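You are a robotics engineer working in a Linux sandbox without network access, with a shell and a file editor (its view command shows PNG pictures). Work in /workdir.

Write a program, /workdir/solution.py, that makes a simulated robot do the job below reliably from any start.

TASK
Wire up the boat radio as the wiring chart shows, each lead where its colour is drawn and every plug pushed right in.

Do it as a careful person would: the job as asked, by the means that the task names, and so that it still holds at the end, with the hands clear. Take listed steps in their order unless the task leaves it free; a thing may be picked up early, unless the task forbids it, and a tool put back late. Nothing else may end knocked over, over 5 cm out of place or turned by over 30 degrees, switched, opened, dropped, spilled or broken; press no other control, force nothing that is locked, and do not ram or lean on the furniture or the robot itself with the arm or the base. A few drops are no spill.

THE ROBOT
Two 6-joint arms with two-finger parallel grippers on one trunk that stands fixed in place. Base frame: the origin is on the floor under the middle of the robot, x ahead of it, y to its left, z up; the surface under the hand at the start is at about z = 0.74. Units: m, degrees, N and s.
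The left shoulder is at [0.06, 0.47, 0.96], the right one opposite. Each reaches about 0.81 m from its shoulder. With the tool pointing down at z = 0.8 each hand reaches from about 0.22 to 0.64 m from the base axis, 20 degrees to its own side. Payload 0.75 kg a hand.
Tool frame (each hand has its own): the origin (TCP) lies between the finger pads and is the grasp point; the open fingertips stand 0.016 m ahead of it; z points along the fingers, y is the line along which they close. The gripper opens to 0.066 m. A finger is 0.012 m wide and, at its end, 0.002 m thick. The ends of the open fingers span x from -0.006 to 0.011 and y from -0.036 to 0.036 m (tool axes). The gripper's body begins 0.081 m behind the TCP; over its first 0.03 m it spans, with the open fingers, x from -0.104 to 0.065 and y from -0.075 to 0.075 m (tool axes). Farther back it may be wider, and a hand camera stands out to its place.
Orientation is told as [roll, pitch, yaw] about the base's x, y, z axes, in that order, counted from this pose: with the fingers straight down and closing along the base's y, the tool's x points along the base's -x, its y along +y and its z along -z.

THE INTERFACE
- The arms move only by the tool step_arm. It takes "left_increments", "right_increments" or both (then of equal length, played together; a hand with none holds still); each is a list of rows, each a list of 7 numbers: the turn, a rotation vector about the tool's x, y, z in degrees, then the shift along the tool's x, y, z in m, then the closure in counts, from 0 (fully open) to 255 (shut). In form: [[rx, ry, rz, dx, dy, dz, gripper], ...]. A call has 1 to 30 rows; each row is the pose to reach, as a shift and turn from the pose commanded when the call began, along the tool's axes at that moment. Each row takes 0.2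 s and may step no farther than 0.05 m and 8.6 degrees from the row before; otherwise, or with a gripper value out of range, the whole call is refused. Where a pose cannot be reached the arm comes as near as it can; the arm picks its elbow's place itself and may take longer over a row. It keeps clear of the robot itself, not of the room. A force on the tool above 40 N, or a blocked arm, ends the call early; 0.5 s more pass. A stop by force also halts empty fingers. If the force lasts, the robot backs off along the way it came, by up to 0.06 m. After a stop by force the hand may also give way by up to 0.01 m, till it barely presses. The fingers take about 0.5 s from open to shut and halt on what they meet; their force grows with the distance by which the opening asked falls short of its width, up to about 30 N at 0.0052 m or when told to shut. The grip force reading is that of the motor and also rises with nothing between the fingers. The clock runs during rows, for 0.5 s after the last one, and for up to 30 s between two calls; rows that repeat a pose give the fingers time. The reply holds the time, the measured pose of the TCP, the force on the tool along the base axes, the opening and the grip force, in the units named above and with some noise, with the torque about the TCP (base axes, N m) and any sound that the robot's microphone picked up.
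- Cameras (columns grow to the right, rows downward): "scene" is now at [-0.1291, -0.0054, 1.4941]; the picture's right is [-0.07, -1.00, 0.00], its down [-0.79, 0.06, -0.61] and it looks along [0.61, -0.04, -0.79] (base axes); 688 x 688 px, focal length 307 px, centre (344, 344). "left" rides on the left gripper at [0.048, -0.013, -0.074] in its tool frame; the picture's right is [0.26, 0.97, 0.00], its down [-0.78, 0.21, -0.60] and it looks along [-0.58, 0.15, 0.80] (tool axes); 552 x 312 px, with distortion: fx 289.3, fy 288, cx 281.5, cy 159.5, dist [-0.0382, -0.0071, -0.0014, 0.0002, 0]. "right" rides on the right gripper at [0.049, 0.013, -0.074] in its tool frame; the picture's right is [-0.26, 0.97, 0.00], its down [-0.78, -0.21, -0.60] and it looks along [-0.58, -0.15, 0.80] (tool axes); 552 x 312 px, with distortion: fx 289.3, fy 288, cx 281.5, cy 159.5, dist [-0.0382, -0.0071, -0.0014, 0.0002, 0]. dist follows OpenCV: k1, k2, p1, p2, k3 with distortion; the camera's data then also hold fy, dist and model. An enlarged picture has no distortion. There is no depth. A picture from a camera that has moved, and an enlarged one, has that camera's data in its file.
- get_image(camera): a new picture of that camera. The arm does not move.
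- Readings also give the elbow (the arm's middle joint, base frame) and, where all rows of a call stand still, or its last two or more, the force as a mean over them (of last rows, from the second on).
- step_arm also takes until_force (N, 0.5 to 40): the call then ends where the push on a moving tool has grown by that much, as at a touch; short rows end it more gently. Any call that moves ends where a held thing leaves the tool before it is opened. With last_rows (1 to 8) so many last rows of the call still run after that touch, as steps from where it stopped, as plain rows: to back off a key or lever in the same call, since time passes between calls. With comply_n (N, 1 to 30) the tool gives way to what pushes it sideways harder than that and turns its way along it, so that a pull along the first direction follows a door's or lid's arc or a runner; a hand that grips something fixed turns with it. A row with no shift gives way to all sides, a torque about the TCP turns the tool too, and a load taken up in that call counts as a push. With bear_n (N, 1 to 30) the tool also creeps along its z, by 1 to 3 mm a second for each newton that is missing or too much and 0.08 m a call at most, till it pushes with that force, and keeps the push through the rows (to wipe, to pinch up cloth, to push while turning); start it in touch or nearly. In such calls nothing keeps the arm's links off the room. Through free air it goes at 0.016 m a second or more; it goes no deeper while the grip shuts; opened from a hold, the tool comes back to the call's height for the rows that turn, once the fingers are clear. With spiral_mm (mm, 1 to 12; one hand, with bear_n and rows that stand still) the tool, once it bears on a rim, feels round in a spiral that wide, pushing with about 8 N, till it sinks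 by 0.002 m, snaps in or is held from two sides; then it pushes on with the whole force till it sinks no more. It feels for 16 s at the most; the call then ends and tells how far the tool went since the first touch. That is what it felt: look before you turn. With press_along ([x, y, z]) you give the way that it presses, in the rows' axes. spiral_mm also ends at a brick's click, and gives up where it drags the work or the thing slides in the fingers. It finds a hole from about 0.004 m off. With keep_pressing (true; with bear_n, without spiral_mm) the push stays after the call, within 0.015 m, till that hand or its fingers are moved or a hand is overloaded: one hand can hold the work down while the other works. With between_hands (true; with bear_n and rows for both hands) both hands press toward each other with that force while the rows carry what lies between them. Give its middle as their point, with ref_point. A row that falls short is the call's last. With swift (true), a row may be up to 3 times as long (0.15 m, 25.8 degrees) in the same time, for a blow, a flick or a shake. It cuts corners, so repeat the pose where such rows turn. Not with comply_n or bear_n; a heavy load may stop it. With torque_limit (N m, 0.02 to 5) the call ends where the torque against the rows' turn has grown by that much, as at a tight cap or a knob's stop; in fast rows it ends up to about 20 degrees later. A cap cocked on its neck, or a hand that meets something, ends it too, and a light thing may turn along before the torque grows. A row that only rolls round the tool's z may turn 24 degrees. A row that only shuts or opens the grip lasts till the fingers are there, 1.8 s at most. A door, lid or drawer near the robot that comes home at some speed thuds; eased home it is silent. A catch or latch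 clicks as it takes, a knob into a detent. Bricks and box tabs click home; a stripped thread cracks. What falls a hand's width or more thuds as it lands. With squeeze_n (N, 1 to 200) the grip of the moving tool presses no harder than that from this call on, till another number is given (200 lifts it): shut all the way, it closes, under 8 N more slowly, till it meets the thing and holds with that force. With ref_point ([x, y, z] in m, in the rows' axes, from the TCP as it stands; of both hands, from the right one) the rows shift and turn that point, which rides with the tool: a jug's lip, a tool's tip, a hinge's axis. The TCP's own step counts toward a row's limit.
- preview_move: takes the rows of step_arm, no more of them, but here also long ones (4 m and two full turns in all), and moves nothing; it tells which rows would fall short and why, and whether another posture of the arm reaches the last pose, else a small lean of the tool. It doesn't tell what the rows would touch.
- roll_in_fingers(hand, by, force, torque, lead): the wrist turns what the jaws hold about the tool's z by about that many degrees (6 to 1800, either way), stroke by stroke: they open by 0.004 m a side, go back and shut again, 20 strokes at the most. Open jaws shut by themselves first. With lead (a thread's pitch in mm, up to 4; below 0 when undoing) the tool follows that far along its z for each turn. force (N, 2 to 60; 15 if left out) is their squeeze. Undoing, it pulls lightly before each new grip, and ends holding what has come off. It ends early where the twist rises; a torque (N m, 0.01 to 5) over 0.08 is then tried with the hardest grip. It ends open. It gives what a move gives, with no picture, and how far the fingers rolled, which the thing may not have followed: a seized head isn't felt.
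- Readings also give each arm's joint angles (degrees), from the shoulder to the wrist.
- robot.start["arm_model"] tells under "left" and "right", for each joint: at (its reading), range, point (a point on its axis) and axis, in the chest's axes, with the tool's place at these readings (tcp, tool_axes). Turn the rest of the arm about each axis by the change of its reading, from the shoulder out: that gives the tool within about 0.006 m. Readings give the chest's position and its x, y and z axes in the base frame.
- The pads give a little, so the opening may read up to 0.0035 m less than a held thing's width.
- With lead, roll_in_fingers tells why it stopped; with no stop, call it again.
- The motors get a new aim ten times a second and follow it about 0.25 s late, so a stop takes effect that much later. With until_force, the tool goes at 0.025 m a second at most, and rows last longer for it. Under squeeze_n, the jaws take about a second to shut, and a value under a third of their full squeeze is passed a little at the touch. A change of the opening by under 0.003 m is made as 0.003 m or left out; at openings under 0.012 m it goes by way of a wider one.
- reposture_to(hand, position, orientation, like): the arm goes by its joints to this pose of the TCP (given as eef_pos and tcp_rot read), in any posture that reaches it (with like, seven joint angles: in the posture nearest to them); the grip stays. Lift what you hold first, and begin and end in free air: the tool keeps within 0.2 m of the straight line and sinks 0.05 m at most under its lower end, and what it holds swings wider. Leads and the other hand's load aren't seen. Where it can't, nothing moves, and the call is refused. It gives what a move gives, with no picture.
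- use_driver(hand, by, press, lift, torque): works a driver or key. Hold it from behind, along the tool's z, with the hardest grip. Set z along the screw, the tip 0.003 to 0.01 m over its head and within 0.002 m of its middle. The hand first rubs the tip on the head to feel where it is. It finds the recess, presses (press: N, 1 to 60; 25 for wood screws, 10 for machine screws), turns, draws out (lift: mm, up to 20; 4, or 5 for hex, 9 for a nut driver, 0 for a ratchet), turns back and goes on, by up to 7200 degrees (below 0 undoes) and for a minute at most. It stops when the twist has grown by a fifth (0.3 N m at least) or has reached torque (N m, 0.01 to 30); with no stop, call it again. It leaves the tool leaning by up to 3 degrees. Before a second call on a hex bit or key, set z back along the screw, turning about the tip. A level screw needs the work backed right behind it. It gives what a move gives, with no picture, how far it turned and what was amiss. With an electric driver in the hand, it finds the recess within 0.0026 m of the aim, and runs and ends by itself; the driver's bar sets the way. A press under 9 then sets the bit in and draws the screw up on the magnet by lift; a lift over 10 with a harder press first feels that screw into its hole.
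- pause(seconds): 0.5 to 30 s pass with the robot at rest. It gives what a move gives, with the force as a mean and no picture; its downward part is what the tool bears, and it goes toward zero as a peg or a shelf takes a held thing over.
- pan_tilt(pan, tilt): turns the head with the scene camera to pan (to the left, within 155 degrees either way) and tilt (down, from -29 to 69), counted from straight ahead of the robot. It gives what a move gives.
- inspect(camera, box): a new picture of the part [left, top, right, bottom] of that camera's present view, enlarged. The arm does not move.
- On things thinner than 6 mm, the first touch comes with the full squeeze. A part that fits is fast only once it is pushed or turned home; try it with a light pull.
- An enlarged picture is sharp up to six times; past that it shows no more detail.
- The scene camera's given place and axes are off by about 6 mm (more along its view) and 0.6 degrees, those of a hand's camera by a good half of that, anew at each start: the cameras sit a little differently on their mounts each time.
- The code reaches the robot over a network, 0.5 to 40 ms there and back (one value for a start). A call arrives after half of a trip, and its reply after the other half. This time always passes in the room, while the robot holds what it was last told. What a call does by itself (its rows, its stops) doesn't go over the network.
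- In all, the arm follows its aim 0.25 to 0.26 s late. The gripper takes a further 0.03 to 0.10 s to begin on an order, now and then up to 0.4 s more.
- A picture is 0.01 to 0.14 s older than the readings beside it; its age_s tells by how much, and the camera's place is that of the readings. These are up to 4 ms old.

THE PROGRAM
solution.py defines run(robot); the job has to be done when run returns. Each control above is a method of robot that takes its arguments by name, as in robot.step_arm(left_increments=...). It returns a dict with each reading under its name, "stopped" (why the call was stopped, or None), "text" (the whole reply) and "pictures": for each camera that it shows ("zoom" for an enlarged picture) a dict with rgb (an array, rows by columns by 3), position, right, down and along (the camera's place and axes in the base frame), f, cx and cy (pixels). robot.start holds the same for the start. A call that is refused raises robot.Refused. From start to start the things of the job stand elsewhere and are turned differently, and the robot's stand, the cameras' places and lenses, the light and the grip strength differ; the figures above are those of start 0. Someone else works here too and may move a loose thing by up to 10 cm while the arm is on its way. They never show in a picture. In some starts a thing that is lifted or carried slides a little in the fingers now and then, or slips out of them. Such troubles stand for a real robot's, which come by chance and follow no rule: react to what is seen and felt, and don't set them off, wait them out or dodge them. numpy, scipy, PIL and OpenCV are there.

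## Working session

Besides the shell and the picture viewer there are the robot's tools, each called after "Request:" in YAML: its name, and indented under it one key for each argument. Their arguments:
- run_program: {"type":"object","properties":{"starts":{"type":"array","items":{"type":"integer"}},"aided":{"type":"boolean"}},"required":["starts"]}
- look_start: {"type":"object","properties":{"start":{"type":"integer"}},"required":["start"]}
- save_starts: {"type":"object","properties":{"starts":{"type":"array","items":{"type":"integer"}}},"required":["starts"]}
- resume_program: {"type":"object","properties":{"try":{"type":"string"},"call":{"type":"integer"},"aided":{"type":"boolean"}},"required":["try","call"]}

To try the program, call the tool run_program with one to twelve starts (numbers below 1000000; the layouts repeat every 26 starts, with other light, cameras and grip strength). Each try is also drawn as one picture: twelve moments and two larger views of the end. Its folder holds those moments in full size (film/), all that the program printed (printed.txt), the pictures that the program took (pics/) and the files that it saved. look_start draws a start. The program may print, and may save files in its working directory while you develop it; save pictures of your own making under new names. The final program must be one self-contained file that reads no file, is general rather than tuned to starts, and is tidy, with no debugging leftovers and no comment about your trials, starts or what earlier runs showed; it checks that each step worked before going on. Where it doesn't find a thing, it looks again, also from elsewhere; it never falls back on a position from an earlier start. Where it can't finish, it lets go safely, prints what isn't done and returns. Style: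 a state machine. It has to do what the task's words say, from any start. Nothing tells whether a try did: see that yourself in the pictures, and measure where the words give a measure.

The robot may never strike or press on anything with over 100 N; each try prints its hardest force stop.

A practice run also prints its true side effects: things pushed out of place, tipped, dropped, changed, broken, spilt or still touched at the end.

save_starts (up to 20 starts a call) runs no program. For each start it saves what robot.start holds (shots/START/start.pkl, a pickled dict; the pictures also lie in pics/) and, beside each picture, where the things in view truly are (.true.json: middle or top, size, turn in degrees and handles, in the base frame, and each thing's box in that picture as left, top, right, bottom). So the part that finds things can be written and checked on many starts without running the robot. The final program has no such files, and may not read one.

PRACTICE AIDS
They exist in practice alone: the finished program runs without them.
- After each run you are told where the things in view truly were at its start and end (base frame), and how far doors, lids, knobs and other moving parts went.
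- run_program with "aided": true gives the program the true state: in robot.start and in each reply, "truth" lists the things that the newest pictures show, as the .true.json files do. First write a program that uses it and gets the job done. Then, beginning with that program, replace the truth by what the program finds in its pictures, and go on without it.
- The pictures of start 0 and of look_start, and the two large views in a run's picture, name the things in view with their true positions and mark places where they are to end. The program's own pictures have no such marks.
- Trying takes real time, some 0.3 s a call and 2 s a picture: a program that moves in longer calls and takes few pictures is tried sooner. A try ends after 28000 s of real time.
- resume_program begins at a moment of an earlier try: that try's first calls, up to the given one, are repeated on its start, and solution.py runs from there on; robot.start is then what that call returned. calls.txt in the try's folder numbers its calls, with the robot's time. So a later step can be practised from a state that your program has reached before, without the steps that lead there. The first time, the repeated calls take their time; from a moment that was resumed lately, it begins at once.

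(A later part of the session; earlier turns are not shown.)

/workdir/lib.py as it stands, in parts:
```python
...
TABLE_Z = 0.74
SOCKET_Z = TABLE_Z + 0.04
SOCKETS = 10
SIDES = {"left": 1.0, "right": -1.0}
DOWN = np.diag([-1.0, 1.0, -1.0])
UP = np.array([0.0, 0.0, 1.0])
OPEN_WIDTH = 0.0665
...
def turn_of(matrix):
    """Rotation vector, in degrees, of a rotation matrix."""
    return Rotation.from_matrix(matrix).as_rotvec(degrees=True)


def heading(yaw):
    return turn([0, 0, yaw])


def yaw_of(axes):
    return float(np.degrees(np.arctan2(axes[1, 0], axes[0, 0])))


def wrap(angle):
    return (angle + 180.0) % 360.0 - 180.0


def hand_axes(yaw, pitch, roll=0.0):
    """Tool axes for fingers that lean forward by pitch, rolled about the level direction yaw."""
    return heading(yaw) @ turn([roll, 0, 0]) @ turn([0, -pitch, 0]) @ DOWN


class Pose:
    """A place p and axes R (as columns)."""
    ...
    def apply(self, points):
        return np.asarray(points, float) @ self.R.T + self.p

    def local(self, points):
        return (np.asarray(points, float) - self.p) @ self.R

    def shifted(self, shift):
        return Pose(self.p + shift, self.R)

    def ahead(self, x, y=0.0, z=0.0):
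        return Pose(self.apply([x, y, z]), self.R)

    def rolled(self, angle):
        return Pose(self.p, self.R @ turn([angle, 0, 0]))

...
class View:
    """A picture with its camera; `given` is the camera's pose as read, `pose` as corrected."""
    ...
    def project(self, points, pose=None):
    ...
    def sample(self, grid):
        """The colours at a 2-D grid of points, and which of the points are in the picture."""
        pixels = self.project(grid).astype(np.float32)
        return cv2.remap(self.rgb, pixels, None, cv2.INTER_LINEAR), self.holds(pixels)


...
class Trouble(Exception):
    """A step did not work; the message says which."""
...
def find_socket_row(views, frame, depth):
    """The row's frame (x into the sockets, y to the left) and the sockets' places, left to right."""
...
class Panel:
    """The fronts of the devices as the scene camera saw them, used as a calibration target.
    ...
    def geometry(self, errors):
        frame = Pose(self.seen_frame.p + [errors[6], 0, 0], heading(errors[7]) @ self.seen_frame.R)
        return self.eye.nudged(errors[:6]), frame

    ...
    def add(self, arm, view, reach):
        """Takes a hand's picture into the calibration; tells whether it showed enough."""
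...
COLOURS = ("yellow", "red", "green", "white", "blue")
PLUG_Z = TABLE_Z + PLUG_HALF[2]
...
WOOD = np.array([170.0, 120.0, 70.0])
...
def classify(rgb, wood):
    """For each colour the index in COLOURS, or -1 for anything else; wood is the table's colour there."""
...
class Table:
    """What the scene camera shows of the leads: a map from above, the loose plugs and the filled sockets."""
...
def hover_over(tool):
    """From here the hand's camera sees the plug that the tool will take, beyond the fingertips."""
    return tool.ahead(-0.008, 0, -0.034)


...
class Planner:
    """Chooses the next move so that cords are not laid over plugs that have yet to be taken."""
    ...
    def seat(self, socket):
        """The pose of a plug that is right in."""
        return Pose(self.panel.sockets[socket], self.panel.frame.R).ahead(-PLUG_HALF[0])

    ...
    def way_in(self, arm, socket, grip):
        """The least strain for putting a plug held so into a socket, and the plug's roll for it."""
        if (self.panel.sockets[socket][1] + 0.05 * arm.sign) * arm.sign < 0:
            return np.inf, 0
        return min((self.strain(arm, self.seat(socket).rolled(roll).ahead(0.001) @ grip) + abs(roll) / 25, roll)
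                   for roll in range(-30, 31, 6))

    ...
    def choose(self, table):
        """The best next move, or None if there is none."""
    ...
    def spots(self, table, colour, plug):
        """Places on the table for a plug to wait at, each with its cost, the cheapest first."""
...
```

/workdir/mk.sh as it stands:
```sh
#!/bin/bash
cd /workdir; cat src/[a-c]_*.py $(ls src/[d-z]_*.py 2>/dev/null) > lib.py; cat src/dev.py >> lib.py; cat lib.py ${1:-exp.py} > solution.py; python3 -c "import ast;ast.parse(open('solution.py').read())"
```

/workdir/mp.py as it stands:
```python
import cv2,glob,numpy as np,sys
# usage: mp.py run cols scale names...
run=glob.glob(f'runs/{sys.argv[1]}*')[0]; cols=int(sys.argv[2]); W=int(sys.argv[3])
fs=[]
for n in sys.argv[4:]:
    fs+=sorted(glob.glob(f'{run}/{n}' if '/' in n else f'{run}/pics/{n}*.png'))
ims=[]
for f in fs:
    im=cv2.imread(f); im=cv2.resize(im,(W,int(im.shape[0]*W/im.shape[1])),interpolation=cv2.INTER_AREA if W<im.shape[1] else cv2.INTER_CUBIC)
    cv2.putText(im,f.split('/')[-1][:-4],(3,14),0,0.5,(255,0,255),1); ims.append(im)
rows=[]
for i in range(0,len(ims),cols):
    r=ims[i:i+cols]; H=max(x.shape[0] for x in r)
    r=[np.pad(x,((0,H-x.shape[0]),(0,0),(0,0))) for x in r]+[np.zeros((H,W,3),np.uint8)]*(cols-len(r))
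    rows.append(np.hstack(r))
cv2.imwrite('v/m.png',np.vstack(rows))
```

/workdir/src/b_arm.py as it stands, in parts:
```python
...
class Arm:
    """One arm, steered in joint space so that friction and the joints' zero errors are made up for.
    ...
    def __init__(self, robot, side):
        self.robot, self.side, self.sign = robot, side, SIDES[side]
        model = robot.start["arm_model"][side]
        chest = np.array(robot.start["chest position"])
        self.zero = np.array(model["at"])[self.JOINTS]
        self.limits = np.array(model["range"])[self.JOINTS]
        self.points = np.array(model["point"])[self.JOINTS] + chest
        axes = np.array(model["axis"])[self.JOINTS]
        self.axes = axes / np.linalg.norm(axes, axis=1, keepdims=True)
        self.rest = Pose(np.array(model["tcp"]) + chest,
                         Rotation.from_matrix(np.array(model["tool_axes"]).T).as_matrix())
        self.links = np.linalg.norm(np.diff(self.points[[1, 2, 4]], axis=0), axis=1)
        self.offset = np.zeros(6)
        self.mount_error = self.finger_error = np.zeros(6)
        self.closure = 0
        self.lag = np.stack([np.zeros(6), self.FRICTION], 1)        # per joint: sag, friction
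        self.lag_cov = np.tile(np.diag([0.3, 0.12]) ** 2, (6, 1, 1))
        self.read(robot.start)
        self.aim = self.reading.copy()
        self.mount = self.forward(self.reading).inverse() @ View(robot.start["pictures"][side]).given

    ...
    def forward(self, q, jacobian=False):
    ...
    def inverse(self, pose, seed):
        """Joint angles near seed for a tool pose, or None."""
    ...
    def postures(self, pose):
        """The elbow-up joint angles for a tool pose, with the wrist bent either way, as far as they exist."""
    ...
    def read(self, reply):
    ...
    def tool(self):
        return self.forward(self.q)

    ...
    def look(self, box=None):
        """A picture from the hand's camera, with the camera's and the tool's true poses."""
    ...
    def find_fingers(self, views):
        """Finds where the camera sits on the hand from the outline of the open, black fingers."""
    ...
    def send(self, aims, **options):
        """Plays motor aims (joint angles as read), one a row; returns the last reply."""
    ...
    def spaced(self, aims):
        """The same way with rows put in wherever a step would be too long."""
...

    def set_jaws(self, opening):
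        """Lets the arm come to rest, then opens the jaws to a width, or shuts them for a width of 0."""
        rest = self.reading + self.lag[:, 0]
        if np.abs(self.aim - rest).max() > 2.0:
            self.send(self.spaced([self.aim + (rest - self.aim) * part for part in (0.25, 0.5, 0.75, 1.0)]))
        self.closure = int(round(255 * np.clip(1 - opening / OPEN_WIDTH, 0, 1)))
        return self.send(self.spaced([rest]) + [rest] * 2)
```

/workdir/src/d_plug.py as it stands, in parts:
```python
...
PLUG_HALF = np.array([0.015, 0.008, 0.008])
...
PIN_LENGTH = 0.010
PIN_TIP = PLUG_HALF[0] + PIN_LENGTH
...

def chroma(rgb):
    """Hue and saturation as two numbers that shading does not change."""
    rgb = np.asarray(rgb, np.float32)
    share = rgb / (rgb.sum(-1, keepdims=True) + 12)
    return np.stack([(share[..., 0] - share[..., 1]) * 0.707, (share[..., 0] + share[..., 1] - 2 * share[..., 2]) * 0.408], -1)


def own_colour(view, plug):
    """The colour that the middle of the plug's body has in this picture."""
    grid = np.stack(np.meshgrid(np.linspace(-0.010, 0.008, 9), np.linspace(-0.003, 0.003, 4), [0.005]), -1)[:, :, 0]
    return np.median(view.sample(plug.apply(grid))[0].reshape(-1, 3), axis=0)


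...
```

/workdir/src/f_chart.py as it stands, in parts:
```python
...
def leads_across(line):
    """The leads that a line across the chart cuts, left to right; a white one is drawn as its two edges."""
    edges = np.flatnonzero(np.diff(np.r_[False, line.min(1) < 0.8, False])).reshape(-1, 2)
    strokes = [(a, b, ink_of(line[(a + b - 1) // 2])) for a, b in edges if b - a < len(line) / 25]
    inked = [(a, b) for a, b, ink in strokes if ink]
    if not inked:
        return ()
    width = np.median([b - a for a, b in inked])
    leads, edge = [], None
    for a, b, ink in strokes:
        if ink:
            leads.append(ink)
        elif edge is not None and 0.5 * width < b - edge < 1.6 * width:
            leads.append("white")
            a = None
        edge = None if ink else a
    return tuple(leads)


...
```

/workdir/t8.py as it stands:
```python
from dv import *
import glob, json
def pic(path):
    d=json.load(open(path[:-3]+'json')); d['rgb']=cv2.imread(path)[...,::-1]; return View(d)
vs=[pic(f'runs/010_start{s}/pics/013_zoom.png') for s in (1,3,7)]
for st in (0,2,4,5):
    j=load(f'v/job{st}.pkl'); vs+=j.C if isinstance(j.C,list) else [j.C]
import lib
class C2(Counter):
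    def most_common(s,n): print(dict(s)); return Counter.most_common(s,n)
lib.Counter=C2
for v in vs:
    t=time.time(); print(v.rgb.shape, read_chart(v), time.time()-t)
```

```bash
cd /workdir && python3 - <<'EOF'
import re
s=open('src/f_chart.py').read()
s=s.replace("line.min(1) < 0.8, False","line.min(1) < 0.86, False")
open('src/f_chart.py','w').write(s)
s=open('src/b_arm.py').read()
s=s.replace('''    def set_jaws(self, opening):
        """Lets the arm come to rest, then opens the jaws to a width, or shuts them for a width of 0."""
''','''    def ask_jaws(self, opening):
        """The jaws go to this width with the next move; a width of 0 shuts them."""
        self.closure = int(round(255 * np.clip(1 - opening / OPEN_WIDTH, 0, 1)))

    def set_jaws(self, opening):
        """Lets the arm come to rest, then moves the jaws alone."""
''').replace('''        self.closure = int(round(255 * np.clip(1 - opening / OPEN_WIDTH, 0, 1)))
        return self.send(self.spaced([rest])''','''        self.ask_jaws(opening)
        return self.send(self.spaced([rest])''')
open('src/b_arm.py','w').write(s)
EOF
cat > src/h_job.py <<'EOF'


# ---------------------------------------------------------------- the job

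JAW_GAP = 0.030
CARRY_Z = TABLE_Z + 0.085
HELD_WIDTHS = (0.0115, 0.0178)
SEATED_GAP = 0.0015
MOST_MOVES = 45
SEARCH = [(0, 0), (0, 0.003), (0, -0.003), (0.003, 0), (-0.003, 0), (0, 0.006), (0, -0.006)]
CALIBRATION = {        # beside which socket, how far before and above it; the hand's yaw, pitch and roll
    "left": [(1.5, 0.15, 0.09, 0, 18, 0), (0.3, 0.12, 0.06, 0, 30, 25), (1.5, 0.10, 0.05, -15, 22, 0),
             (2.3, 0.09, 0.04, 22, 30, 0), (3.3, 0.10, 0.04, 0, 30, -20), (4.0, 0.17, 0.05, 0, 30, 0)],
    "right": [(7.3, 0.15, 0.09, 0, 18, 0), (8.6, 0.12, 0.06, 0, 25, 25), (7.6, 0.10, 0.05, 0, 30, -25),
              (6.3, 0.09, 0.04, -22, 30, 0), (4.5, 0.10, 0.04, 0, 30, 20), (3.5, 0.17, 0.05, 0, 30, 0)]}


class Job:
    """The state machine: each state does one step, checks it and returns the next state."""

    def __init__(self, robot):
        self.robot = robot
        self.arms = {side: Arm(robot, side) for side in SIDES}
        self.wide = self.wiring = self.panel = self.planner = self.table = None
        self.move = self.hold = self.target = None
        self.attempts = Counter()
        self.first_state = "clear_view"

    def run(self):
        state = getattr(self, self.first_state)
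        while state is not None:
            try:
                state = self.step(state)
            except (Trouble, self.robot.Refused) as trouble:
                print(f"{state.__name__}: {trouble}")
                state = self.recover

    def step(self, state):
        return state()

    # ------------------------------------------------ helpers

    def picture(self, box=None):
        """A picture from the scene camera, or an enlarged part of its view."""
        if box is None:
            view = View(self.robot.get_image(camera="scene")["pictures"]["scene"])
        else:
            view = View(self.robot.inspect(camera="scene", box=[int(side) for side in box])["pictures"]["zoom"])
        if self.panel is not None:
            view.pose = self.panel.geometry(self.panel.errors)[0] @ self.panel.eye.inverse() @ view.given
        return view

    def enlarged(self, xs, ys, z, count):
        """A row of enlarged pictures that together show a level rectangle of the room."""
        corners = self.wide.project([[x, y, z] for x in xs for y in ys])
        low, high = corners.min(0), corners.max(0)
        side = max((high[0] - low[0]) / count + 8, high[1] - low[1], 116)
        top = (low[1] + high[1] - side) / 2
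        return [self.picture([left, top, left + side, top + side]) for left in np.linspace(low[0], high[0] - side, count)]

    def gate(self, arm, tool):
        """A pose above this one from which the hand can swing freely."""
        raised = tool.shifted(max(0.0, CARRY_Z - tool.p[2]) * UP)
        backed = raised.shifted(-max(0.0, self.panel.frame.local(tool.p)[0] + 0.09) * self.panel.frame.R[:, 0])
        return next((pose for pose in (backed, raised, tool.shifted(0.03 * UP)) if arm.postures(pose)), tool)

    def travel(self, arm, goal):
        """Goes up, across and down."""
        for pose in (self.gate(arm, arm.tool), self.gate(arm, goal)):
            if np.linalg.norm(pose.p - arm.tool.p) > 0.015 and np.linalg.norm(pose.p - goal.p) > 0.015:
                arm.move(pose)
        arm.move(goal)

    def park(self, arm):
        rest = Pose([0.33, 0.42 * arm.sign, 1.02], DOWN)
        if np.linalg.norm(rest.p - arm.tool.p) > 0.03:
            (arm.move if self.panel is None else lambda pose: self.travel(arm, pose))(rest)

    def is_holding(self, arm):
        return arm.closure == 255 and HELD_WIDTHS[0] < arm.width < HELD_WIDTHS[1]

    def colour_of(self, view, plug):
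        """The colour of what a hand's picture shows at a plug's place, or None."""
        around = np.array([[plug.apply([x, y, -PLUG_HALF[2]]) for x in np.linspace(0, 0.04, 9)] for y in np.linspace(-0.04, 0.04, 17)])
        pixels, seen = view.sample(around)
        bare = pixels[seen & (classify(pixels, WOOD) < 0) & (pixels.max(-1) > 60)]
        label = classify(own_colour(view, plug), np.median(bare, axis=0) if len(bare) > 10 else WOOD)
        return COLOURS[label] if label >= 0 else None

    def sight(self, plug, reach):
        """Finds the plug that is to be taken in the hand's picture."""
        view = self.move.arm.look()
        plug, share = fit_plug(view, plug, [reach / 2, reach / 2, 0.001, 3, 3, 8], reach)
        if share < 0.5 or self.colour_of(view, plug) != self.move.colour:
            raise Trouble(f"the {self.move.colour} plug is not where it was")
        return plug

    def check_hold(self, view, doubt, reach):
        """Finds how the plug sits in the fingers."""
        arm = self.move.arm
        if not self.is_holding(arm):
            raise Trouble(f"the {self.move.colour} plug is not in the fingers")
        camera = view.tool.inverse() @ view.pose
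        plug, share = fit_plug(view, view.tool @ self.hold, doubt, reach, not_hidden(self.hold, camera.p))
        if share > 0.5:
            self.hold = view.tool.inverse() @ plug
        return share > 0.5

    def depth(self):
        """How far the pin is in its socket."""
        return PIN_LENGTH + self.target.local((self.move.arm.tool @ self.hold).p)[0]

    def tool_at(self, depth, offset=(0, 0)):
        return self.target.ahead(depth - PIN_LENGTH, *offset) @ self.hold.inverse()

    # ------------------------------------------------ getting ready

    def clear_view(self):
        for arm in self.arms.values():
            views = [View(self.robot.start["pictures"][arm.side])]
            arm.ask_jaws(OPEN_WIDTH)
            self.park(arm)
            if not arm.find_fingers(views + [arm.look()]):
                print(f"the {arm.side} camera's place on the hand is taken as given")
        return self.read_chart

    def read_chart(self):
        for pan, tilt in ((0, 45), (0, 30), (10, 36), (-10, 36)):
            self.robot.pan_tilt(pan=pan, tilt=tilt)
            middle = self.picture().project([0.8, 0, TABLE_Z + 0.24])
            for half, *shift in ((105, 0, 0), (75, 0, 0), (75, -40, 0), (75, 40, 0), (180, 0, 0)):
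                self.wiring = read_chart(self.picture([*(middle + shift - half), *(middle + shift + half)]))
                if self.wiring:
                    print("the chart shows, from left to right:", ", ".join(self.wiring))
                    return self.find_sockets
        print("not done: the wiring chart cannot be read, so no lead is plugged in")
        return None

    def find_sockets(self):
        self.panel = None
        self.attempts["sockets"] += 1
        if self.attempts["sockets"] > 4:
            print("not done: the sockets are not found, so no lead is plugged in")
            return None
        self.robot.pan_tilt(pan=(0, 0, 4, -4)[self.attempts["sockets"] - 1], tilt=49 - 4 * self.attempts["sockets"])
        self.wide = self.picture()
        views = self.enlarged((0.44, 0.64), (-0.56, 0.45), SOCKET_Z + 0.02, 4)
        frame = find_socket_row(views, Pose([0.53, 0, SOCKET_Z], np.eye(3)), 0.12)[0]
        self.panel = Panel(views, *find_socket_row(views, frame, 0.025), self.arms)
        return self.calibrate

    def calibrate(self):
        for side, arm in self.arms.items():
            used = 0
            for socket, before, above, *angles in CALIBRATION[side]:
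                y = np.interp(socket, range(SOCKETS), self.panel.frame.local(self.panel.sockets)[:, 1])
                arm.move(self.panel.frame @ Pose([-before, y, above], hand_axes(*angles)))
                used += self.panel.add(arm, arm.look(), 0.015 if used else 0.035)
            self.park(arm)
            if used < 3:
                raise Trouble(f"the {side} camera does not find the devices")
        self.planner = Planner(self.arms, self.panel, self.wiring)
        return self.survey

    # ------------------------------------------------ one move

    def survey(self):
        self.move = self.hold = self.target = None
        for arm in self.arms.values():
            self.park(arm)
        x, _, _ = self.panel.frame.p
        views = self.enlarged((x - 0.30, x + 0.03), self.panel.sockets[[-1, 0], 1] + [-0.13, 0.2], PLUG_Z, 3)
        self.table = Table(views, self.panel, self.wiring, {k: self.planner.seat(k) for k in range(SOCKETS)})
        self.attempts["moves"] += 1
        if self.attempts["moves"] <= MOST_MOVES:
            self.move = self.planner.choose(self.table)
        return self.report if self.move is None else self.take

    def take(self):
        move, arm = self.move, self.move.arm
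        arm.ask_jaws(JAW_GAP)
        self.travel(arm, hover_over(move.plug @ move.grip))
        plug = self.sight(move.plug, 0.009)
        landing = plug.ahead(move.landing) @ move.grip
        arm.move(landing.shifted(0.022 * UP), within=0.0015)
        arm.move(landing, speed=0.01)
        if move.landing:
            arm.move(plug @ move.grip, speed=0.008)
        arm.set_jaws(0)
        seen = arm.tool.inverse() @ plug
        nominal = move.grip.inverse()
        self.hold = Pose([seen.p[0], 0, seen.p[2]], nominal.R)
        self.check_hold(arm.look(), [0.002, 0.0003, 0.0015, 1, 2, 1], 0.005)
        return self.lay_down if move.socket is None else self.line_up

    def lay_down(self):
        arm = self.move.arm
        self.planner.relays[self.move.colour] += 1
        place = self.move.spot.shifted(0.001 * UP) @ self.hold.inverse()
        self.travel(arm, place.shifted(0.02 * UP))
        arm.move(place, speed=0.01)
        return self.let_go

    def line_up(self):
        arm, socket = self.move.arm, self.move.socket
        roll = self.planner.way_in(arm, socket, self.hold.inverse())[1]
        self.target = self.planner.seat(socket).rolled(roll)
        self.travel(arm, self.tool_at(-0.09).shifted(0.025 * UP))
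        self.check_hold(arm.look(), [0.002, 0.0003, 0.002, 1, 6, 1], 0.006)
        arm.move(self.tool_at(-0.03))
        view = arm.look()
        self.check_hold(view, [0.0007, 0.0002, 0.0007, 0.5, 2, 0.5], 0.003)
        reckoned = view.pose
        if len(self.panel.locate(view, 0.008)[0]) >= 2:
            self.target = reckoned @ view.pose.inverse() @ self.target
        return self.enter

    def enter(self):
        arm, along = self.move.arm, self.target.R[:, 0]
        for offset in SEARCH:
            arm.move(self.tool_at(-0.012, offset), speed=0.01)
            arm.move(self.tool_at(-0.004, offset), speed=0.004, within=0.0008)
            arm.press(self.tool_at(0.0025, offset), along, (0, 0))
            arm.press(self.tool_at(0.0025, offset), along, (0, 12))
            if not self.is_holding(arm):
                raise Trouble("the plug has left the fingers")
            if self.depth() > 0.0033:
                return self.push_home
        raise Trouble(f"the pin does not find socket {self.move.socket + 1}")

    def push_home(self):
        arm, along = self.move.arm, self.target.R[:, 0]
        lever = abs(arm.forward(arm.q, True)[1][:3, 0] @ along)
        most, force = min(32.0, 9.4 / max(lever, 0.1)), 12.0
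        while force < most:
            forces = force, min(force + 7, most)
            before = self.depth()
            if arm.press(arm.tool, along, forces)["stopped"] or (self.depth() > 0.008 and self.depth() - before < 0.0006):
                break
            force = forces[1]
        return self.let_go

    def let_go(self):
        arm = self.move.arm
        arm.set_jaws(JAW_GAP)
        arm.move(arm.tool.ahead(0, 0, -0.04), speed=0.02)
        return self.survey

    # ------------------------------------------------ trouble and the end

    def recover(self):
        if self.planner is None:
            return self.find_sockets
        self.attempts["recoveries"] += 1
        if self.attempts["recoveries"] > 12:
            return self.report
        if self.move is not None:
            self.planner.failures.append(self.move)
            arm = self.move.arm
            if self.is_holding(arm) and self.target is not None:
                arm.move(self.tool_at(-0.03), speed=0.01)
                self.target = None
                self.move.spot = self.planner.spots(self.table, self.move.colour, arm.tool @ self.hold)[0][1]
                return self.lay_down
            return self.let_go
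        return self.survey

    def report(self):
        missing = [f"{self.wiring[k]} in socket {k + 1}" for k in range(SOCKETS) if self.table.gaps.get(k, 1.0) > SEATED_GAP]
        print("not done: " + ", ".join(missing) if missing else "done: all ten plugs are right in")
        return None


def run(robot):
    Job(robot).run()
EOF
python3 - <<'EOF'
s=open('/workdir/src/d_plug.py').read()
s=s.replace('''def chroma(rgb):''','''def not_hidden(hold, camera):
    """A test for which points of a held plug the camera sees past the fingers (both given in tool axes)."""
    def shown(points):
        points = hold.apply(points)
        beside = np.sign(camera[1]) * PLUG_HALF[1]
        hidden = np.zeros(len(points), bool)
        for y in (beside * 0.97, beside * 1.3):
            part = np.clip((y - points[:, 1]) / (camera[1] - points[:, 1]), 0, 1)
            x, _, z = (points + (camera - points) * part[:, None]).T
            hidden |= (z < 0.018) & (x > -0.008 + 0.25 * min(0, 0) ) & (x < 0.0135 + 0.1 * np.maximum(0, -z))
        return ~hidden
    return shown


def chroma(rgb):''')
open('/workdir/src/d_plug.py','w').write(s)
EOF
cat > src/dev.py <<'EOF'


# ---------------------------------------------------------------- dev harness
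import pickle, time, traceback, os, io, hashlib, zlib, copy
np.set_printoptions(precision=4, suppress=True, linewidth=200)
BLOBS = '/workdir/blobs'


class Spy:
    def __init__(s, robot):
        s.robot, s.start, s.Refused = robot, robot.start, robot.Refused
        s.log = []; s.truth = robot.start.get('truth'); s.t = 0; s.notes = []; s.base = 0; s.lines = []; s.job = None; s.state = ''
    def __getattr__(s, name):
        if name.startswith('__'): raise AttributeError(name)
        def call(**k):
            r = getattr(s.robot, name)(**k)
            if r.get('truth'): s.truth = r['truth']
            s.t = r.get('time_s', s.t)
            keep = {a: b for a, b in r.items() if a not in ('pictures', 'truth')}
            s.log.append((name, k, keep))
            if r.get('stopped'): s.say('STOP', r['stopped'])
            if 'sound' in r and r['sound']: s.say('SOUND', r['sound'])
            return r
        return call
    @property
    def n(s): return s.base + len(s.log)
    def say(s, *a):
        with open('trace.txt', 'a') as f: f.write('%4d %6.1f %s\n' % (s.n, s.t, ' '.join(map(str, a))))
    def plugs(s, col): return [t for t in (s.truth or []) if t['name'] == col + ' radio plug']
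    def save(s): dump((s.log, s.notes), 'log.pkl')


class _P(pickle.Pickler):
    def persistent_id(s, o):
        if isinstance(o, Spy): return ('robot',)
        if isinstance(o, type) and globals().get(o.__name__) is o and o.__module__ == __name__: return ('class', o.__name__)
        if isinstance(o, np.ndarray) and o.nbytes > 100000:
            key = hashlib.md5(o.tobytes()).hexdigest() + str(o.shape[0])
            path = f'{BLOBS}/{key}.npy'
            if not os.path.exists(path):
                os.makedirs(BLOBS, exist_ok=True); np.save(path, o)
            return ('blob', key)
        return None

def dump(o, path):
    with open(path, 'wb') as f: _P(f, protocol=4).dump(o)

def load(path, robot=None):
    class U(pickle.Unpickler):
        def persistent_load(s, pid):
            return robot if pid[0] == 'robot' else np.load(f'{BLOBS}/{pid[1]}.npy') if pid[0] == 'blob' else globals()[pid[1]]
    with open(path, 'rb') as f: return U(f).load()

def true_pose(t):
    return Pose(t['centre'], heading(t['yaw'] + 90))

def mm(v): return (np.asarray(v) * 1000).round(1)

def show(m):
    return (f"{m.cost:.1f} {m.colour} {m.plug.p[:2].round(3)} yaw{yaw_of(m.plug.R):.0f} {m.arm.side} lean{np.degrees(np.arccos(-m.grip.R[2,2])):.0f}{'B' if m.grip.R[1,1]<0 else ''} land{m.landing} -> "
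            + (f"S{m.socket}" if m.socket is not None else f"{m.spot.p[:2].round(2)} yaw{yaw_of(m.spot.R):.0f}"))

def slim(job):
    j = copy.copy(job); j.__dict__.pop('step', None)
    if j.table is not None:
        j.table = copy.copy(j.table); j.table.grid = None
    return j

def dev_run(robot, resume=None, stop_after=None):
    global fit_plug, print
    spy = Spy(robot); plain_fit = fit_plug; plain_print = print
    def fit(view, guess, doubt, reach, shown=None):
        plug, share = plain_fit(view, guess, doubt, reach, shown)
        if hasattr(view, 'tool'):
            job = spy.job; ts = spy.plugs(job.move.colour)
            t = min(ts, key=lambda t: np.linalg.norm(np.array(t['centre']) - plug.p)) if ts else None
            spy.notes.append(dict(kind='fit', state=spy.state, n=spy.n, view=copy.copy(view), guess=guess, doubt=doubt, reach=reach, plug=plug, share=share, truth=t,
                                  colour=job.move.colour, hold=job.hold, side=job.move.arm.side, socket=job.move.socket, width=job.move.arm.width))
            d = guess.inverse() @ plug
            spy.say('  fit share %.2f moved' % share, mm(d.p), turn_of(d.R).round(1), 'w %.1f' % (job.move.arm.width * 1000), *(['vs truth', mm(plug.p - t['centre']), round(wrap(yaw_of(plug.R) - t['yaw'] - 90), 1)] if t else []))
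        return plug, share
    fit_plug = fit
    def print(*a): spy.say('PRINT', *a); plain_print(*a) if not str(a[0]).startswith('the chart') else None
    plain_press = Arm.press
    def press(arm, *a, **k):
        r = plain_press(arm, *a, **k); job = spy.job
        if job.target is not None: spy.say('  press', a[-1], 'at', mm(job.target.local((arm.tool @ job.hold).apply([PIN_TIP, 0, 0])) - [0.015, 0, 0]), 'F', arm.force, 'w %.1f' % (arm.width * 1000))
        return r
    Arm.press = press
    plain_locate = Panel.locate
    def locate(panel, view, reach):
        before = view.pose; r = plain_locate(panel, view, reach); job = spy.job
        if job.target is not None: spy.say('  locate', len(r[0]), 'shift', mm(job.target.local((before @ view.pose.inverse() @ job.target).p)))
        return r
    Panel.locate = locate
    if resume:
        spy.base = resume[1]; job = load('/workdir/%s/ck_%d.pkl' % resume, spy)
    else: job = Job(spy)
    spy.job = job; count = [0]
    def step(state):
        spy.state = job.first_state = state.__name__
        if spy.state in ('survey', 'take', 'line_up', 'enter', 'recover', 'report'): dump(slim(job), 'ck_%d.pkl' % spy.n)
        spy.say(spy.state, show(job.move) if spy.state == 'take' else '')
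        t0 = time.process_time()
        nxt = state()
        if spy.state == 'survey':
            spy.say('  gaps', {k: round(g * 1000, 1) for k, g in job.table.gaps.items()}, 'loose', ''.join(c[0] for c, _ in job.table.loose), 'cpu %.1f' % (time.process_time() - t0))
            if spy.truth: spy.say('  true', sorted([(round(t['centre'][1], 2), round(505 - t['centre'][0] * 1000, 1)) for t in spy.truth if t['name'].endswith('plug') and t['centre'][2] > 0.77], reverse=True))
            spy.notes.append(dict(kind='survey', n=spy.n, truth=spy.truth))
            count[0] += 1
            if stop_after and count[0] > stop_after: dump(slim(job), 'ck_%d.pkl' % spy.n); return None
        return nxt
    job.step = step
    try: job.run()
    except Exception: spy.say(traceback.format_exc()); raise
    finally: spy.save()
EOF
cat > exp.py <<'EOF'
def run(robot): dev_run(robot, stop_after=3)
EOF
./mk.sh && python3 t8.py | grep -o ': [0-9]*}'
```

```text
: 43}
: 1}
: 43}
: 1}
: 22}
: 35}
: 46}
```

Request:
run_program:
  starts: [2]
  aided: true

```text
start 2: the program ran to its end; ended at 175 s after 131 calls; force stops 0; side effects: none; picture: runs/017_start2/film.png
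truly, at the start (base frame, m): yellow radio lead middle [0.296, -0.089, 0.745]; yellow radio plug middle [0.367, 0.011, 0.748], turned -62.0 degrees; yellow radio plug middle [0.411, -0.075, 0.748], turned -57.0 degrees; red radio lead middle [0.282, 0.094, 0.743]; red radio plug middle [0.365, 0.181, 0.748], turned -67.0 degrees; red radio plug middle [0.401, 0.092, 0.748], turned -67.0 degrees; green radio lead middle [0.32, 0.238, 0.743]; green radio plug middle [0.416, 0.281, 0.748], turned -78.0 degrees; green radio plug middle [0.436, 0.187, 0.748], turned -78.0 degrees; white radio lead middle [0.261, -0.348, 0.743]; white radio plug middle [0.374, -0.309, 0.748], turned -94.0 degrees; white radio plug middle [0.367, -0.404, 0.748], turned -94.0 degrees; blue radio lead middle [0.34, -0.184, 0.744]; blue radio plug middle [0.464, -0.167, 0.748], turned -101.0 degrees; blue radio plug middle [0.428, -0.253, 0.748], turned -102.0 degrees
truly, at the end (base frame, m): yellow radio lead middle [0.295, -0.088, 0.744]; yellow radio plug middle [0.367, 0.011, 0.748], turned -62.0 degrees; yellow radio plug middle [0.411, -0.075, 0.748], turned -58.0 degrees; red radio lead middle [0.348, 0.096, 0.754]; red radio plug middle [0.365, 0.181, 0.748], turned -67.0 degrees; red radio plug middle [0.499, 0.119, 0.781], turned -88.0 degrees; green radio lead middle [0.32, 0.238, 0.743]; green radio plug middle [0.416, 0.281, 0.748], turned -78.0 degrees; green radio plug middle [0.436, 0.187, 0.748], turned -78.0 degrees; white radio lead middle [0.352, -0.314, 0.754]; white radio plug middle [0.504, -0.325, 0.781], turned -90.0 degrees; white radio plug middle [0.37, -0.407, 0.748], turned -114.0 degrees; blue radio lead middle [0.361, -0.166, 0.755]; blue radio plug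 middle [0.499, -0.129, 0.782], turned -88.0 degrees; blue radio plug middle [0.428, -0.253, 0.748], turned -103.0 degrees
```

```bash
cd /workdir; cat runs/017_start2/trace.txt; cat runs/017_start2/printed.txt | head
```

```text
   0    0.0 clear_view 
   4    5.6 read_chart 
   7    6.7 PRINT the chart shows, from left to right: yellow, yellow, red, red, green, white, blue, green, white, blue
   7    6.7 find_sockets 
  13    8.1 calibrate 
  39   52.0 survey 
  42   52.0   gaps {} loose yyrrggwwbb cpu 1.3
  42   52.0   true []
  42   52.0 take 0.1 blue [ 0.461 -0.168] yaw-12 right lean30 land0.0 -> S6
  45   58.0   fit share 0.82 moved [ 1.7 -0.5 -1.4] [-5.1  0.3 -0.9] w 30.0 vs truth [-1.6 -2.3 -1.4] -2.2
  49   62.1   fit share 0.82 moved [-0.7 -0.3  1.8] [-0.4  0.4 -0.4] w 14.9 vs truth [-1.9 -2.6 -0.5] 0.3
  49   62.1 line_up 
  52   65.5   fit share 0.98 moved [ 0.5 -0.2 -0.2] [-0.2 -0.1 -0.8] w 14.9 vs truth [-1.9 -1.  -0.8] -0.7
  54   67.1   fit share 0.98 moved [ 0.   0.  -0.1] [-0.1  0.1  0. ] w 14.9 vs truth [-1.3 -1.7 -1. ] -0.3
  54   67.1   locate 1 shift [-0.3 -1.6  0.6]
  54   67.1 enter 
  59   75.3   press (0, 0) at [3.1 0.8 0.6] F [-3.13 -3.43  1.91] w 14.9
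  60   77.2   press (0, 12) at [ 5.2 -0.6  0.7] F [-3.11  5.97 -6.55] w 14.9
  60   77.2 push_home 
  61   79.1   press (12.0, 19.0) at [ 6.1 -1.1  1.1] F [-14.89   0.9   -6.07] w 14.9
  62   81.1   press (19.0, 26.0) at [ 7.  -1.5  1.4] F [-25.74  -3.07  -6.75] w 14.9
  63   83.0   press (26.0, np.float64(27.528453364408925)) at [ 7.5 -1.5  1.4] F [-27.29  -2.12  -3.27] w 14.9
  63   83.0 let_go 
  66   87.2 survey 
  71   92.0   gaps {6: 3.6} loose yyrrggwwb cpu 1.3
  71   92.0   true [(-0.13, 6.0)]
  71   92.0 take 0.2 red [0.399 0.091] yaw22 left lean30 land0.0 -> S2
  74   98.1   fit share 0.97 moved [ 2.4  0.8 -1.7] [4.3 1.6 1.2] w 30.0 vs truth [-0.3  1.  -1.7] 0.5
  80  104.8   fit share 0.86 moved [-0.5  0.2  2.3] [ 0.5 -0.5 -0.6] w 14.9 vs truth [-1.   0.5 -0.2] -1.0
  80  104.8 line_up 
  83  108.4   fit share 0.60 moved [ 1.4 -0.1 -1. ] [ 0.7 -3.1 -1.4] w 14.9 vs truth [ 0.3 -1.1 -1.5] -2.4
  85  110.0   fit share 0.96 moved [-0.3  0.2  0.5] [-0.2 -0.9  0.7] w 14.9 vs truth [-0.6 -0.2 -1.5] -1.7
  85  110.0   locate 2 shift [-0.3  0.3 -0.4]
  85  110.0 enter 
  91  119.7   press (0, 0) at [ 2.1 -1.   0.7] F [-6.19  5.99  1.21] w 14.9
  92  121.7   press (0, 12) at [6.1 0.3 1.1] F [-2.04 -6.4  -7.95] w 14.9
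  92  121.7 push_home 
  93  123.6   press (12.0, 19.0) at [7.  0.5 1.1] F [-15.81   0.26  -8.61] w 14.9
  94  125.6   press (19.0, 26.0) at [8.  0.6 1.2] F [-26.3    3.64  -8.17] w 14.9
  95  127.5   press (26.0, np.float64(26.881840797861255)) at [8.2 0.6 1.2] F [-28.29   4.    -8.26] w 14.9
  95  127.5 let_go 
  98  131.7 survey 
 103  136.7   gaps {2: 4.8, 6: 3.7} loose yyrggwwb cpu 1.3
 103  136.7   true [(0.12, 6.0), (-0.13, 6.0)]
 103  136.7 take 0.6 white [ 0.37 -0.31] yaw-5 right lean30 land0.0 -> S8
 106  142.8   fit share 1.00 moved [ 0.1 -0.  -0.1] [ 1.2 -0.1  0.4] w 29.7 vs truth [-3.9 -0.6 -0.1] -0.3
 111  148.2   fit share 0.92 moved [-0.7 -0.1  0.5] [-0.3  0.5  0.1] w 14.9 vs truth [-4.3 -0.6  0.2] -0.1
 111  148.2 line_up 
 114  151.6   fit share 0.93 moved [ 0.3 -0.1 -0.1] [-0.6 -0.3  0.1] w 14.9 vs truth [-3.8 -0.9  0.2] -0.5
 116  153.2   fit share 0.92 moved [-0.1  0.   0. ] [-0.1 -0.  -0.1] w 14.9 vs truth [-3.4 -1.4  0.5] -0.3
 116  153.2   locate 2 shift [ 1.5 -0.1 -0.3]
 116  153.2 enter 
 119  158.6   press (0, 0) at [1.7 0.6 0.6] F [-8.59 -3.08  6.77] w 14.9
 120  160.6   press (0, 12) at [4.2 0.2 0.5] F [-14.24  -1.18   2.26] w 14.9
 120  160.6 push_home 
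 121  162.5   press (12.0, 19.0) at [ 5.3 -0.   1.4] F [-17.58  -0.66  -1.78] w 14.9
 122  164.5   press (19.0, 26.0) at [ 8.2 -0.3  3.1] F [-20.76   1.37  -4.36] w 14.9
 123  166.4   press (26.0, 32.0) at [ 9.2 -0.5  3.7] F [-29.69  -0.39  -3.86] w 14.9
 123  166.4 let_go 
 126  170.6 survey 
 131  175.2   gaps {6: 3.7, 8: -2.1} loose yyrggwb cpu 1.2
 131  175.2   true [(0.12, 6.0), (-0.13, 6.0), (-0.33, 1.0)]
```

```bash
cd /workdir && for r in 012 013 014; do echo == $r; awk '/^class J: pass/{f=1} f' runs/${r}_start2/solution.py | tail -60; head -30 runs/${r}_start2/printed.txt; done
```

```text
== 012
class J: pass
def run(robot):
    robot=Spy(robot)
    try: go(robot, restore(robot,'runs/011_start2',40))
    finally: robot.save()
def close_up(a, point, size=104):
    wide=a.look()
    u,v=wide.project(point)
    u=int(np.clip(u-size*0.885,0,552-size*1.77)); v=int(np.clip(v-size/2,0,312-size))
    z=a.look([u,v,u+int(size*1.77),v+size]); z.truth=a.robot.truth
    a.robot.notes.append(z); return z
def go(robot,job):
    L,R=job.arms['left'],job.arms['right']; P=job.panel
    t=[t for t in job.truth if t['name']=='red radio plug']; t=min(t,key=lambda t:t['centre'][1]); pl=true_pose(t); yaw=yaw_of(pl.R)
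    L.move(Pose([0.36,0.2,0.88],hand_axes(0,15)))
    for dy,pit,back,up in [(-75,20,0.04,0.03),(-75,0,0.02,0.04),(-30,15,0.05,0.03),(0,10,0.03,0.03),(0,30,0.02,0.03)]:
        L.move(Pose(pl.p+heading(yaw+dy)@[-back,0,0.01+up],hand_axes(yaw+dy,pit)))
        close_up(L,pl.p)
    L.set_jaws(0.036)
    g=pl@Pose([-0.006,0,0.012],hand_axes(0,30))
    L.move(g.shifted([0,0,0.015]),within=0.002); close_up(L,pl.p)
    L.move(g,speed=0.008,within=0.001); print('at grasp',(L.tool.p-g.p)*1000); close_up(L,pl.p)
    L.set_jaws(0); print(L.width,(L.tool.p-g.p)*1000); close_up(L,pl.p); print(robot.plugs('red'))
    job.hold=L.tool.inverse()@pl
    L.move(L.tool.shifted([0,0,0.04]),speed=0.02); close_up(L,(L.tool@job.hold).p)
    s=Pose(P.sockets[2],P.frame.R)
    L.move(s@Pose([-0.06,0,0],np.eye(3))@job.hold.inverse(),within=0.002)
    close_up(L,(L.tool@job.hold).p); print(robot.plugs('red'),(L.tool@job.hold).p)
    R.move(Pose([0.38,-0.25,0.9],hand_axes(0,15)))
    R.move(Pose([0.42,-0.03,0.80],hand_axes(60,35)))
    close_up(R,(L.tool@job.hold).p+[0.02,0,0],60)
    print(robot.n); checkpoint(job)
at grasp [ 0.2867 -0.0538  0.0843]
0.0149 [0.595  0.3144 0.3955]
[{'name': 'red radio plug', 'centre': [0.365, 0.181, 0.748], 'size': [0.016, 0.016, 0.05], 'yaw': -67.0, 'tilt': 90, 'foot_top_z': [0.74, 0.756]}, {'name': 'red radio plug', 'centre': [0.403, 0.09, 0.748], 'size': [0.016, 0.016, 0.05], 'yaw': -67.0, 'tilt': 90, 'foot_top_z': [0.74, 0.756]}]
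[{'name': 'red radio plug', 'centre': [0.365, 0.181, 0.748], 'size': [0.016, 0.016, 0.05], 'yaw': -67.0, 'tilt': 90, 'foot_top_z': [0.74, 0.756]}, {'name': 'red radio plug', 'centre': [0.457, 0.12, 0.775], 'size': [0.016, 0.016, 0.05], 'yaw': -91.0, 'tilt': 90, 'foot_top_z': [0.767, 0.783]}] [0.4552 0.1202 0.7749]
78
== 013
class J: pass
def run(robot):
    robot=Spy(robot)
    try: go(robot, restore(robot,'runs/012_start2',78))
    finally: robot.save()
def go(robot,job):
    L,R=job.arms['left'],job.arms['right']; P=job.panel
    job.hold=Pose(job.hold.p+job.hold.R@[0.002,0,0],job.hold.R)
    s=Pose(P.sockets[2],P.frame.R); print('socket',s.p)
    def at(x,y=0,z=0): return s@Pose([x-0.025,y,z],np.eye(3))@job.hold.inverse()
    def say(tag,r=None):
        wide=R.look(); u,v=wide.project(s.p); R.look([int(u-53),int(v-30),int(u+53),int(v+30)])
        t=max(robot.plugs('red'),key=lambda t:t['centre'][2])
        tip=s.inverse()@L.tool@job.hold@Pose([0.025,0,0],np.eye(3))
        print(tag,'tip',(tip.p*1000).round(1),turn_of(tip.R).round(1),'true',t['centre'],t['yaw'],t['tilt'],'F',L.force,'' if r is None else (r['stopped'],r.get('sound'),[l for l in r['text'].split('\n') if 'ound' in l or 'lick' in l]))
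    for x in (-0.02,-0.008,-0.003):
        L.move(at(x),speed=0.006); say(x)
    prev=0
    for x,F in [(0.003,3),(0.005,6),(0.008,10),(0.010,15),(0.010,20),(0.010,25),(0.010,30),(0.010,0)]:
        goal=L.goal_for(at(x)); way=L.line(goal,0.002); way+= [goal]*2
        r=L.follow(way,push=[s.R[:,0]*f for f in np.r_[np.linspace(prev,F,len(way)-2),F,F]]); prev=F
        say((x,F),r)
    print(r['text'])
    print(robot.n); checkpoint(job)
socket [0.5159 0.1206 0.776 ]
-0.02 tip [-20.7  -1.    1.1] [-0.1  0.2  0.3] true [0.47, 0.119, 0.778] -90.0 90 F [-5.7  5.6  0.8] 
-0.008 tip [-9.  -0.5  0.4] [-0.   0.2 -0.1] true [0.482, 0.12, 0.777] -90.0 90 F [-4.2  3.9  1.8] 
-0.003 tip [-3.8  0.8  0.3] [0.  0.  0.1] true [0.487, 0.121, 0.777] -90.0 90 F [-3.8  3.7  2.7] 
(0.003, 3) tip [ 4.9  1.5 -0.9] [0.2 0.1 0.3] true [0.495, 0.122, 0.776] -90.0 90 F [-9.93  6.91  3.07] (None, None, [])
(0.005, 6) tip [ 4.8  0.2 -0.8] [-0.1  0.2  0.1] true [0.495, 0.121, 0.776] -90.0 90 F [-5.14 -1.45 -2.59] (None, None, [])
(0.008, 10) tip [ 4.9  0.2 -1. ] [0.1 0.4 0.3] true [0.495, 0.12, 0.776] -90.0 90 F [-20.21   9.34   3.74] (None, None, [])
(0.01, 15) tip [ 5.5 -0.7 -1.9] [-0.1  0.6  0.6] true [0.495, 0.119, 0.776] -89.0 90 F [-30.7   12.25   8.07] (None, None, [])
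(0.01, 20) tip [ 5.6 -0.8 -2. ] [-0.1  0.6  0.6] true [0.495, 0.119, 0.776] -89.0 90 F [-30.51   7.05   3.7 ] (None, None, [])
(0.01, 25) tip [ 5.8 -0.8 -1.9] [-0.3  0.7  0.8] true [0.495, 0.119, 0.776] -88.0 89 F [-32.6    5.83   0.2 ] (None, None, [])
(0.01, 30) tip [ 5.2 -1.7 -1.5] [-0.5  0.7  1. ] true [0.495, 0.118, 0.776] -88.0 88 F [-0.1  0.6 -0.5] ('stopped in row 5 (left hand): the arm was blocked; the commanded pose is now the measured one', None, [])
(0.01, 0) tip [ 5.2 -4.9 -1.1] [ 0.1  0.2 -0.9] true [0.495, 0.116, 0.776] -90.0 88 F [-2.73 -0.56  0.04] (None, None, [])
time_s: 106.6
left_eef_pos: [0.4923, 0.122, 0.7888]
left_tcp_rot: [-0.3, -28.7, -1.0]
left_contact_force: [-1.5, -1.8, -0.2]
left_mean force: [-2.73, -0.56, 0.04]
left_ft_torque: [0.17, 0.1, 0.09]
left_gripper_width: 0.0149
left_grip_force: 33.4
left_joint angles: [45.7, 41.4, 0.0, 85.8, -34.2, 36.3, 69.5]
left_elbow: [0.23, 0.2963, 1.1461]
right_eef_pos: [0.4242, -0.0229, 0.8051]
right_tcp_rot: [-2.2, -35.9, 62.3]
right_contact_force: [-0.9, -1.5, -1.0]
right_mean force: [-1.11, -1.13, 0.21]
right_ft_torque: [0.05, -0.11, -0.03]
right_gripper_width: 0.0659
right_grip_force: 0.1
right_joint angles: [48.9, 37.9, 0.0, 92.2, 22.0, 15.4, -32.2]
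== 014
class J: pass
def run(robot):
    robot=Spy(robot)
    try: go(robot, restore(robot,'runs/012_start2',78))
    finally: robot.save()
def go(robot,job):
    L,R=job.arms['left'],job.arms['right']; P=job.panel
    job.hold=Pose(job.hold.p+job.hold.R@[0.002,0,0],job.hold.R)
    s=Pose(P.sockets[2]+[0.0045,0.0005,0.0035],P.frame.R); print('socket',s.p)
    def at(x,y=0,z=0): return s@Pose([x-0.025,y,z],np.eye(3))@job.hold.inverse()
    def say(tag,r=None):
        wide=R.look(); u,v=wide.project(s.p); R.look([int(u-53),int(v-30),int(u+53),int(v+30)])
        t=max(robot.plugs('red'),key=lambda t:t['centre'][2])
        tip=s.inverse()@L.tool@job.hold@Pose([0.025,0,0],np.eye(3))
        print(tag,'tip',(tip.p*1000).round(1),turn_of(tip.R).round(1),'true',t['centre'],t['yaw'],t['tilt'],'F',L.force,'' if r is None else (r['stopped'],r.get('sound'),[l for l in r['text'].split('\n') if 'ound' in l or 'lick' in l]))
    for x in (-0.02,-0.008,-0.003):
        L.move(at(x),speed=0.006); say(x)
    prev=0
    for x,F in [(0.003,3),(0.005,6),(0.008,10),(0.010,15),(0.010,20),(0.010,25),(0.010,0),(0.008,-4),(0.008,-8),(0.008,-12),(0.008,-16),(0.008,-20)]:
        goal=L.goal_for(at(x)); way=L.line(goal,0.002); way+= [goal]*2
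        r=L.follow(way,push=[s.R[:,0]*f for f in np.r_[np.linspace(prev,F,len(way)-2),F,F]]); prev=F
        say((x,F),r)
    print(robot.n); checkpoint(job)
socket [0.5204 0.1211 0.7795]
-0.02 tip [-21.3  -0.7   1.2] [-0.2  0.  -0.1] true [0.474, 0.12, 0.781] -90.0 90 F [-5.2  6.1  1.8] 
-0.008 tip [-8.7 -0.9  0.8] [-0.1  0.1 -0. ] true [0.486, 0.12, 0.781] -90.0 90 F [-5.8  5.5  1.7] 
-0.003 tip [-3.7  0.1  0.4] [-0.1  0.1  0. ] true [0.491, 0.121, 0.781] -90.0 90 F [-6.3  5.7  1.3] 
(0.003, 3) tip [ 2.6 -1.  -0.5] [-0.1  0.1  0.3] true [0.498, 0.12, 0.78] -90.0 90 F [-7.08  2.72  2.05] (None, None, [])
(0.005, 6) tip [ 4.2 -1.1 -0.5] [-0.2  0.3 -0. ] true [0.499, 0.12, 0.78] -90.0 90 F [-11.68   5.23   1.06] (None, None, [])
(0.008, 10) tip [ 5.8 -0.7 -0.7] [0.4 0.3 0. ] true [0.501, 0.12, 0.78] -90.0 90 F [-20.36   8.5    3.98] (None, None, [])
(0.01, 15) tip [10.  -0.8 -0.8] [-0.1  0.1  0.1] true [0.505, 0.12, 0.78] -90.0 90 F [-24.08   8.48   4.2 ] (None, None, [])
(0.01, 20) tip [10.1 -0.8 -0.8] [-0.2  0.1  0.1] true [0.505, 0.12, 0.78] -90.0 90 F [-14.81  -4.93  -1.87] (None, None, [])
(0.01, 25) tip [10.1 -0.7 -0.8] [-0.1  0.1  0. ] true [0.505, 0.12, 0.78] -90.0 90 F [-18.02  -6.22  -6.11] (None, None, [])
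(0.01, 0) tip [ 9.5 -1.  -0.3] [ 0.  -0.1  0. ] true [0.505, 0.12, 0.78] -90.0 90 F [ 5.99 -6.85 -3.79] (None, None, [])
(0.008, -4) tip [ 9.1 -1.1 -0.1] [-0.3 -0.3 -0.3] true [0.505, 0.12, 0.78] -90.0 90 F [10.37 -4.69 -6.11] (None, None, [])
(0.008, -8) tip [ 8.3 -0.9  0.1] [ 0.1 -0.2 -0.4] true [0.504, 0.12, 0.78] -90.0 90 F [14.33 -5.27 -7.59] (None, None, [])
(0.008, -12) tip [ 7.4 -0.9  0.1] [ 0.3 -0.2 -0.5] true [0.503, 0.12, 0.78] -91.0 90 F [14.03 -3.95 -5.4 ] (None, None, [])
(0.008, -16) tip [ 5.5 -1.2 -0.2] [ 0.2  0.1 -0. ] true [0.501, 0.12, 0.78] -90.0 90 F [13.42 -1.04  0.71] (None, None, [])
(0.008, -20) tip [ 3.7 -1.3 -0.4] [-0.2  0.4  0.9] true [0.499, 0.119, 0.78] -89.0 90 F [5.6  8.22 6.21] (None, None, [])
123
```

```bash
cd /workdir && ls runs/017_start2/pics | grep png | tr '\n' ' '; python3 mp.py 017_start2 3 552 046 050 053 055 081 084 086 112 115 117
```

```text
000_left.png 000_right.png 000_scene.png 002_left.png 005_right.png 007_scene.png 008_zoom.png 010_scene.png 011_zoom.png 012_zoom.png 013_zoom.png 014_zoom.png 016_left.png 019_left.png 021_left.png 024_left.png 026_left.png 028_left.png 032_right.png 035_right.png 037_right.png 040_right.png 042_right.png 044_right.png 047_zoom.png 048_zoom.png 049_zoom.png 053_right.png 058_right.png 061_right.png 063_right.png 082_zoom.png 083_zoom.png 084_zoom.png 088_left.png 095_left.png 099_left.png 101_left.png 121_zoom.png 122_zoom.png 123_zoom.png 126_right.png 132_right.png 135_right.png 138_right.png 153_zoom.png 154_zoom.png 155_zoom.png 
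```

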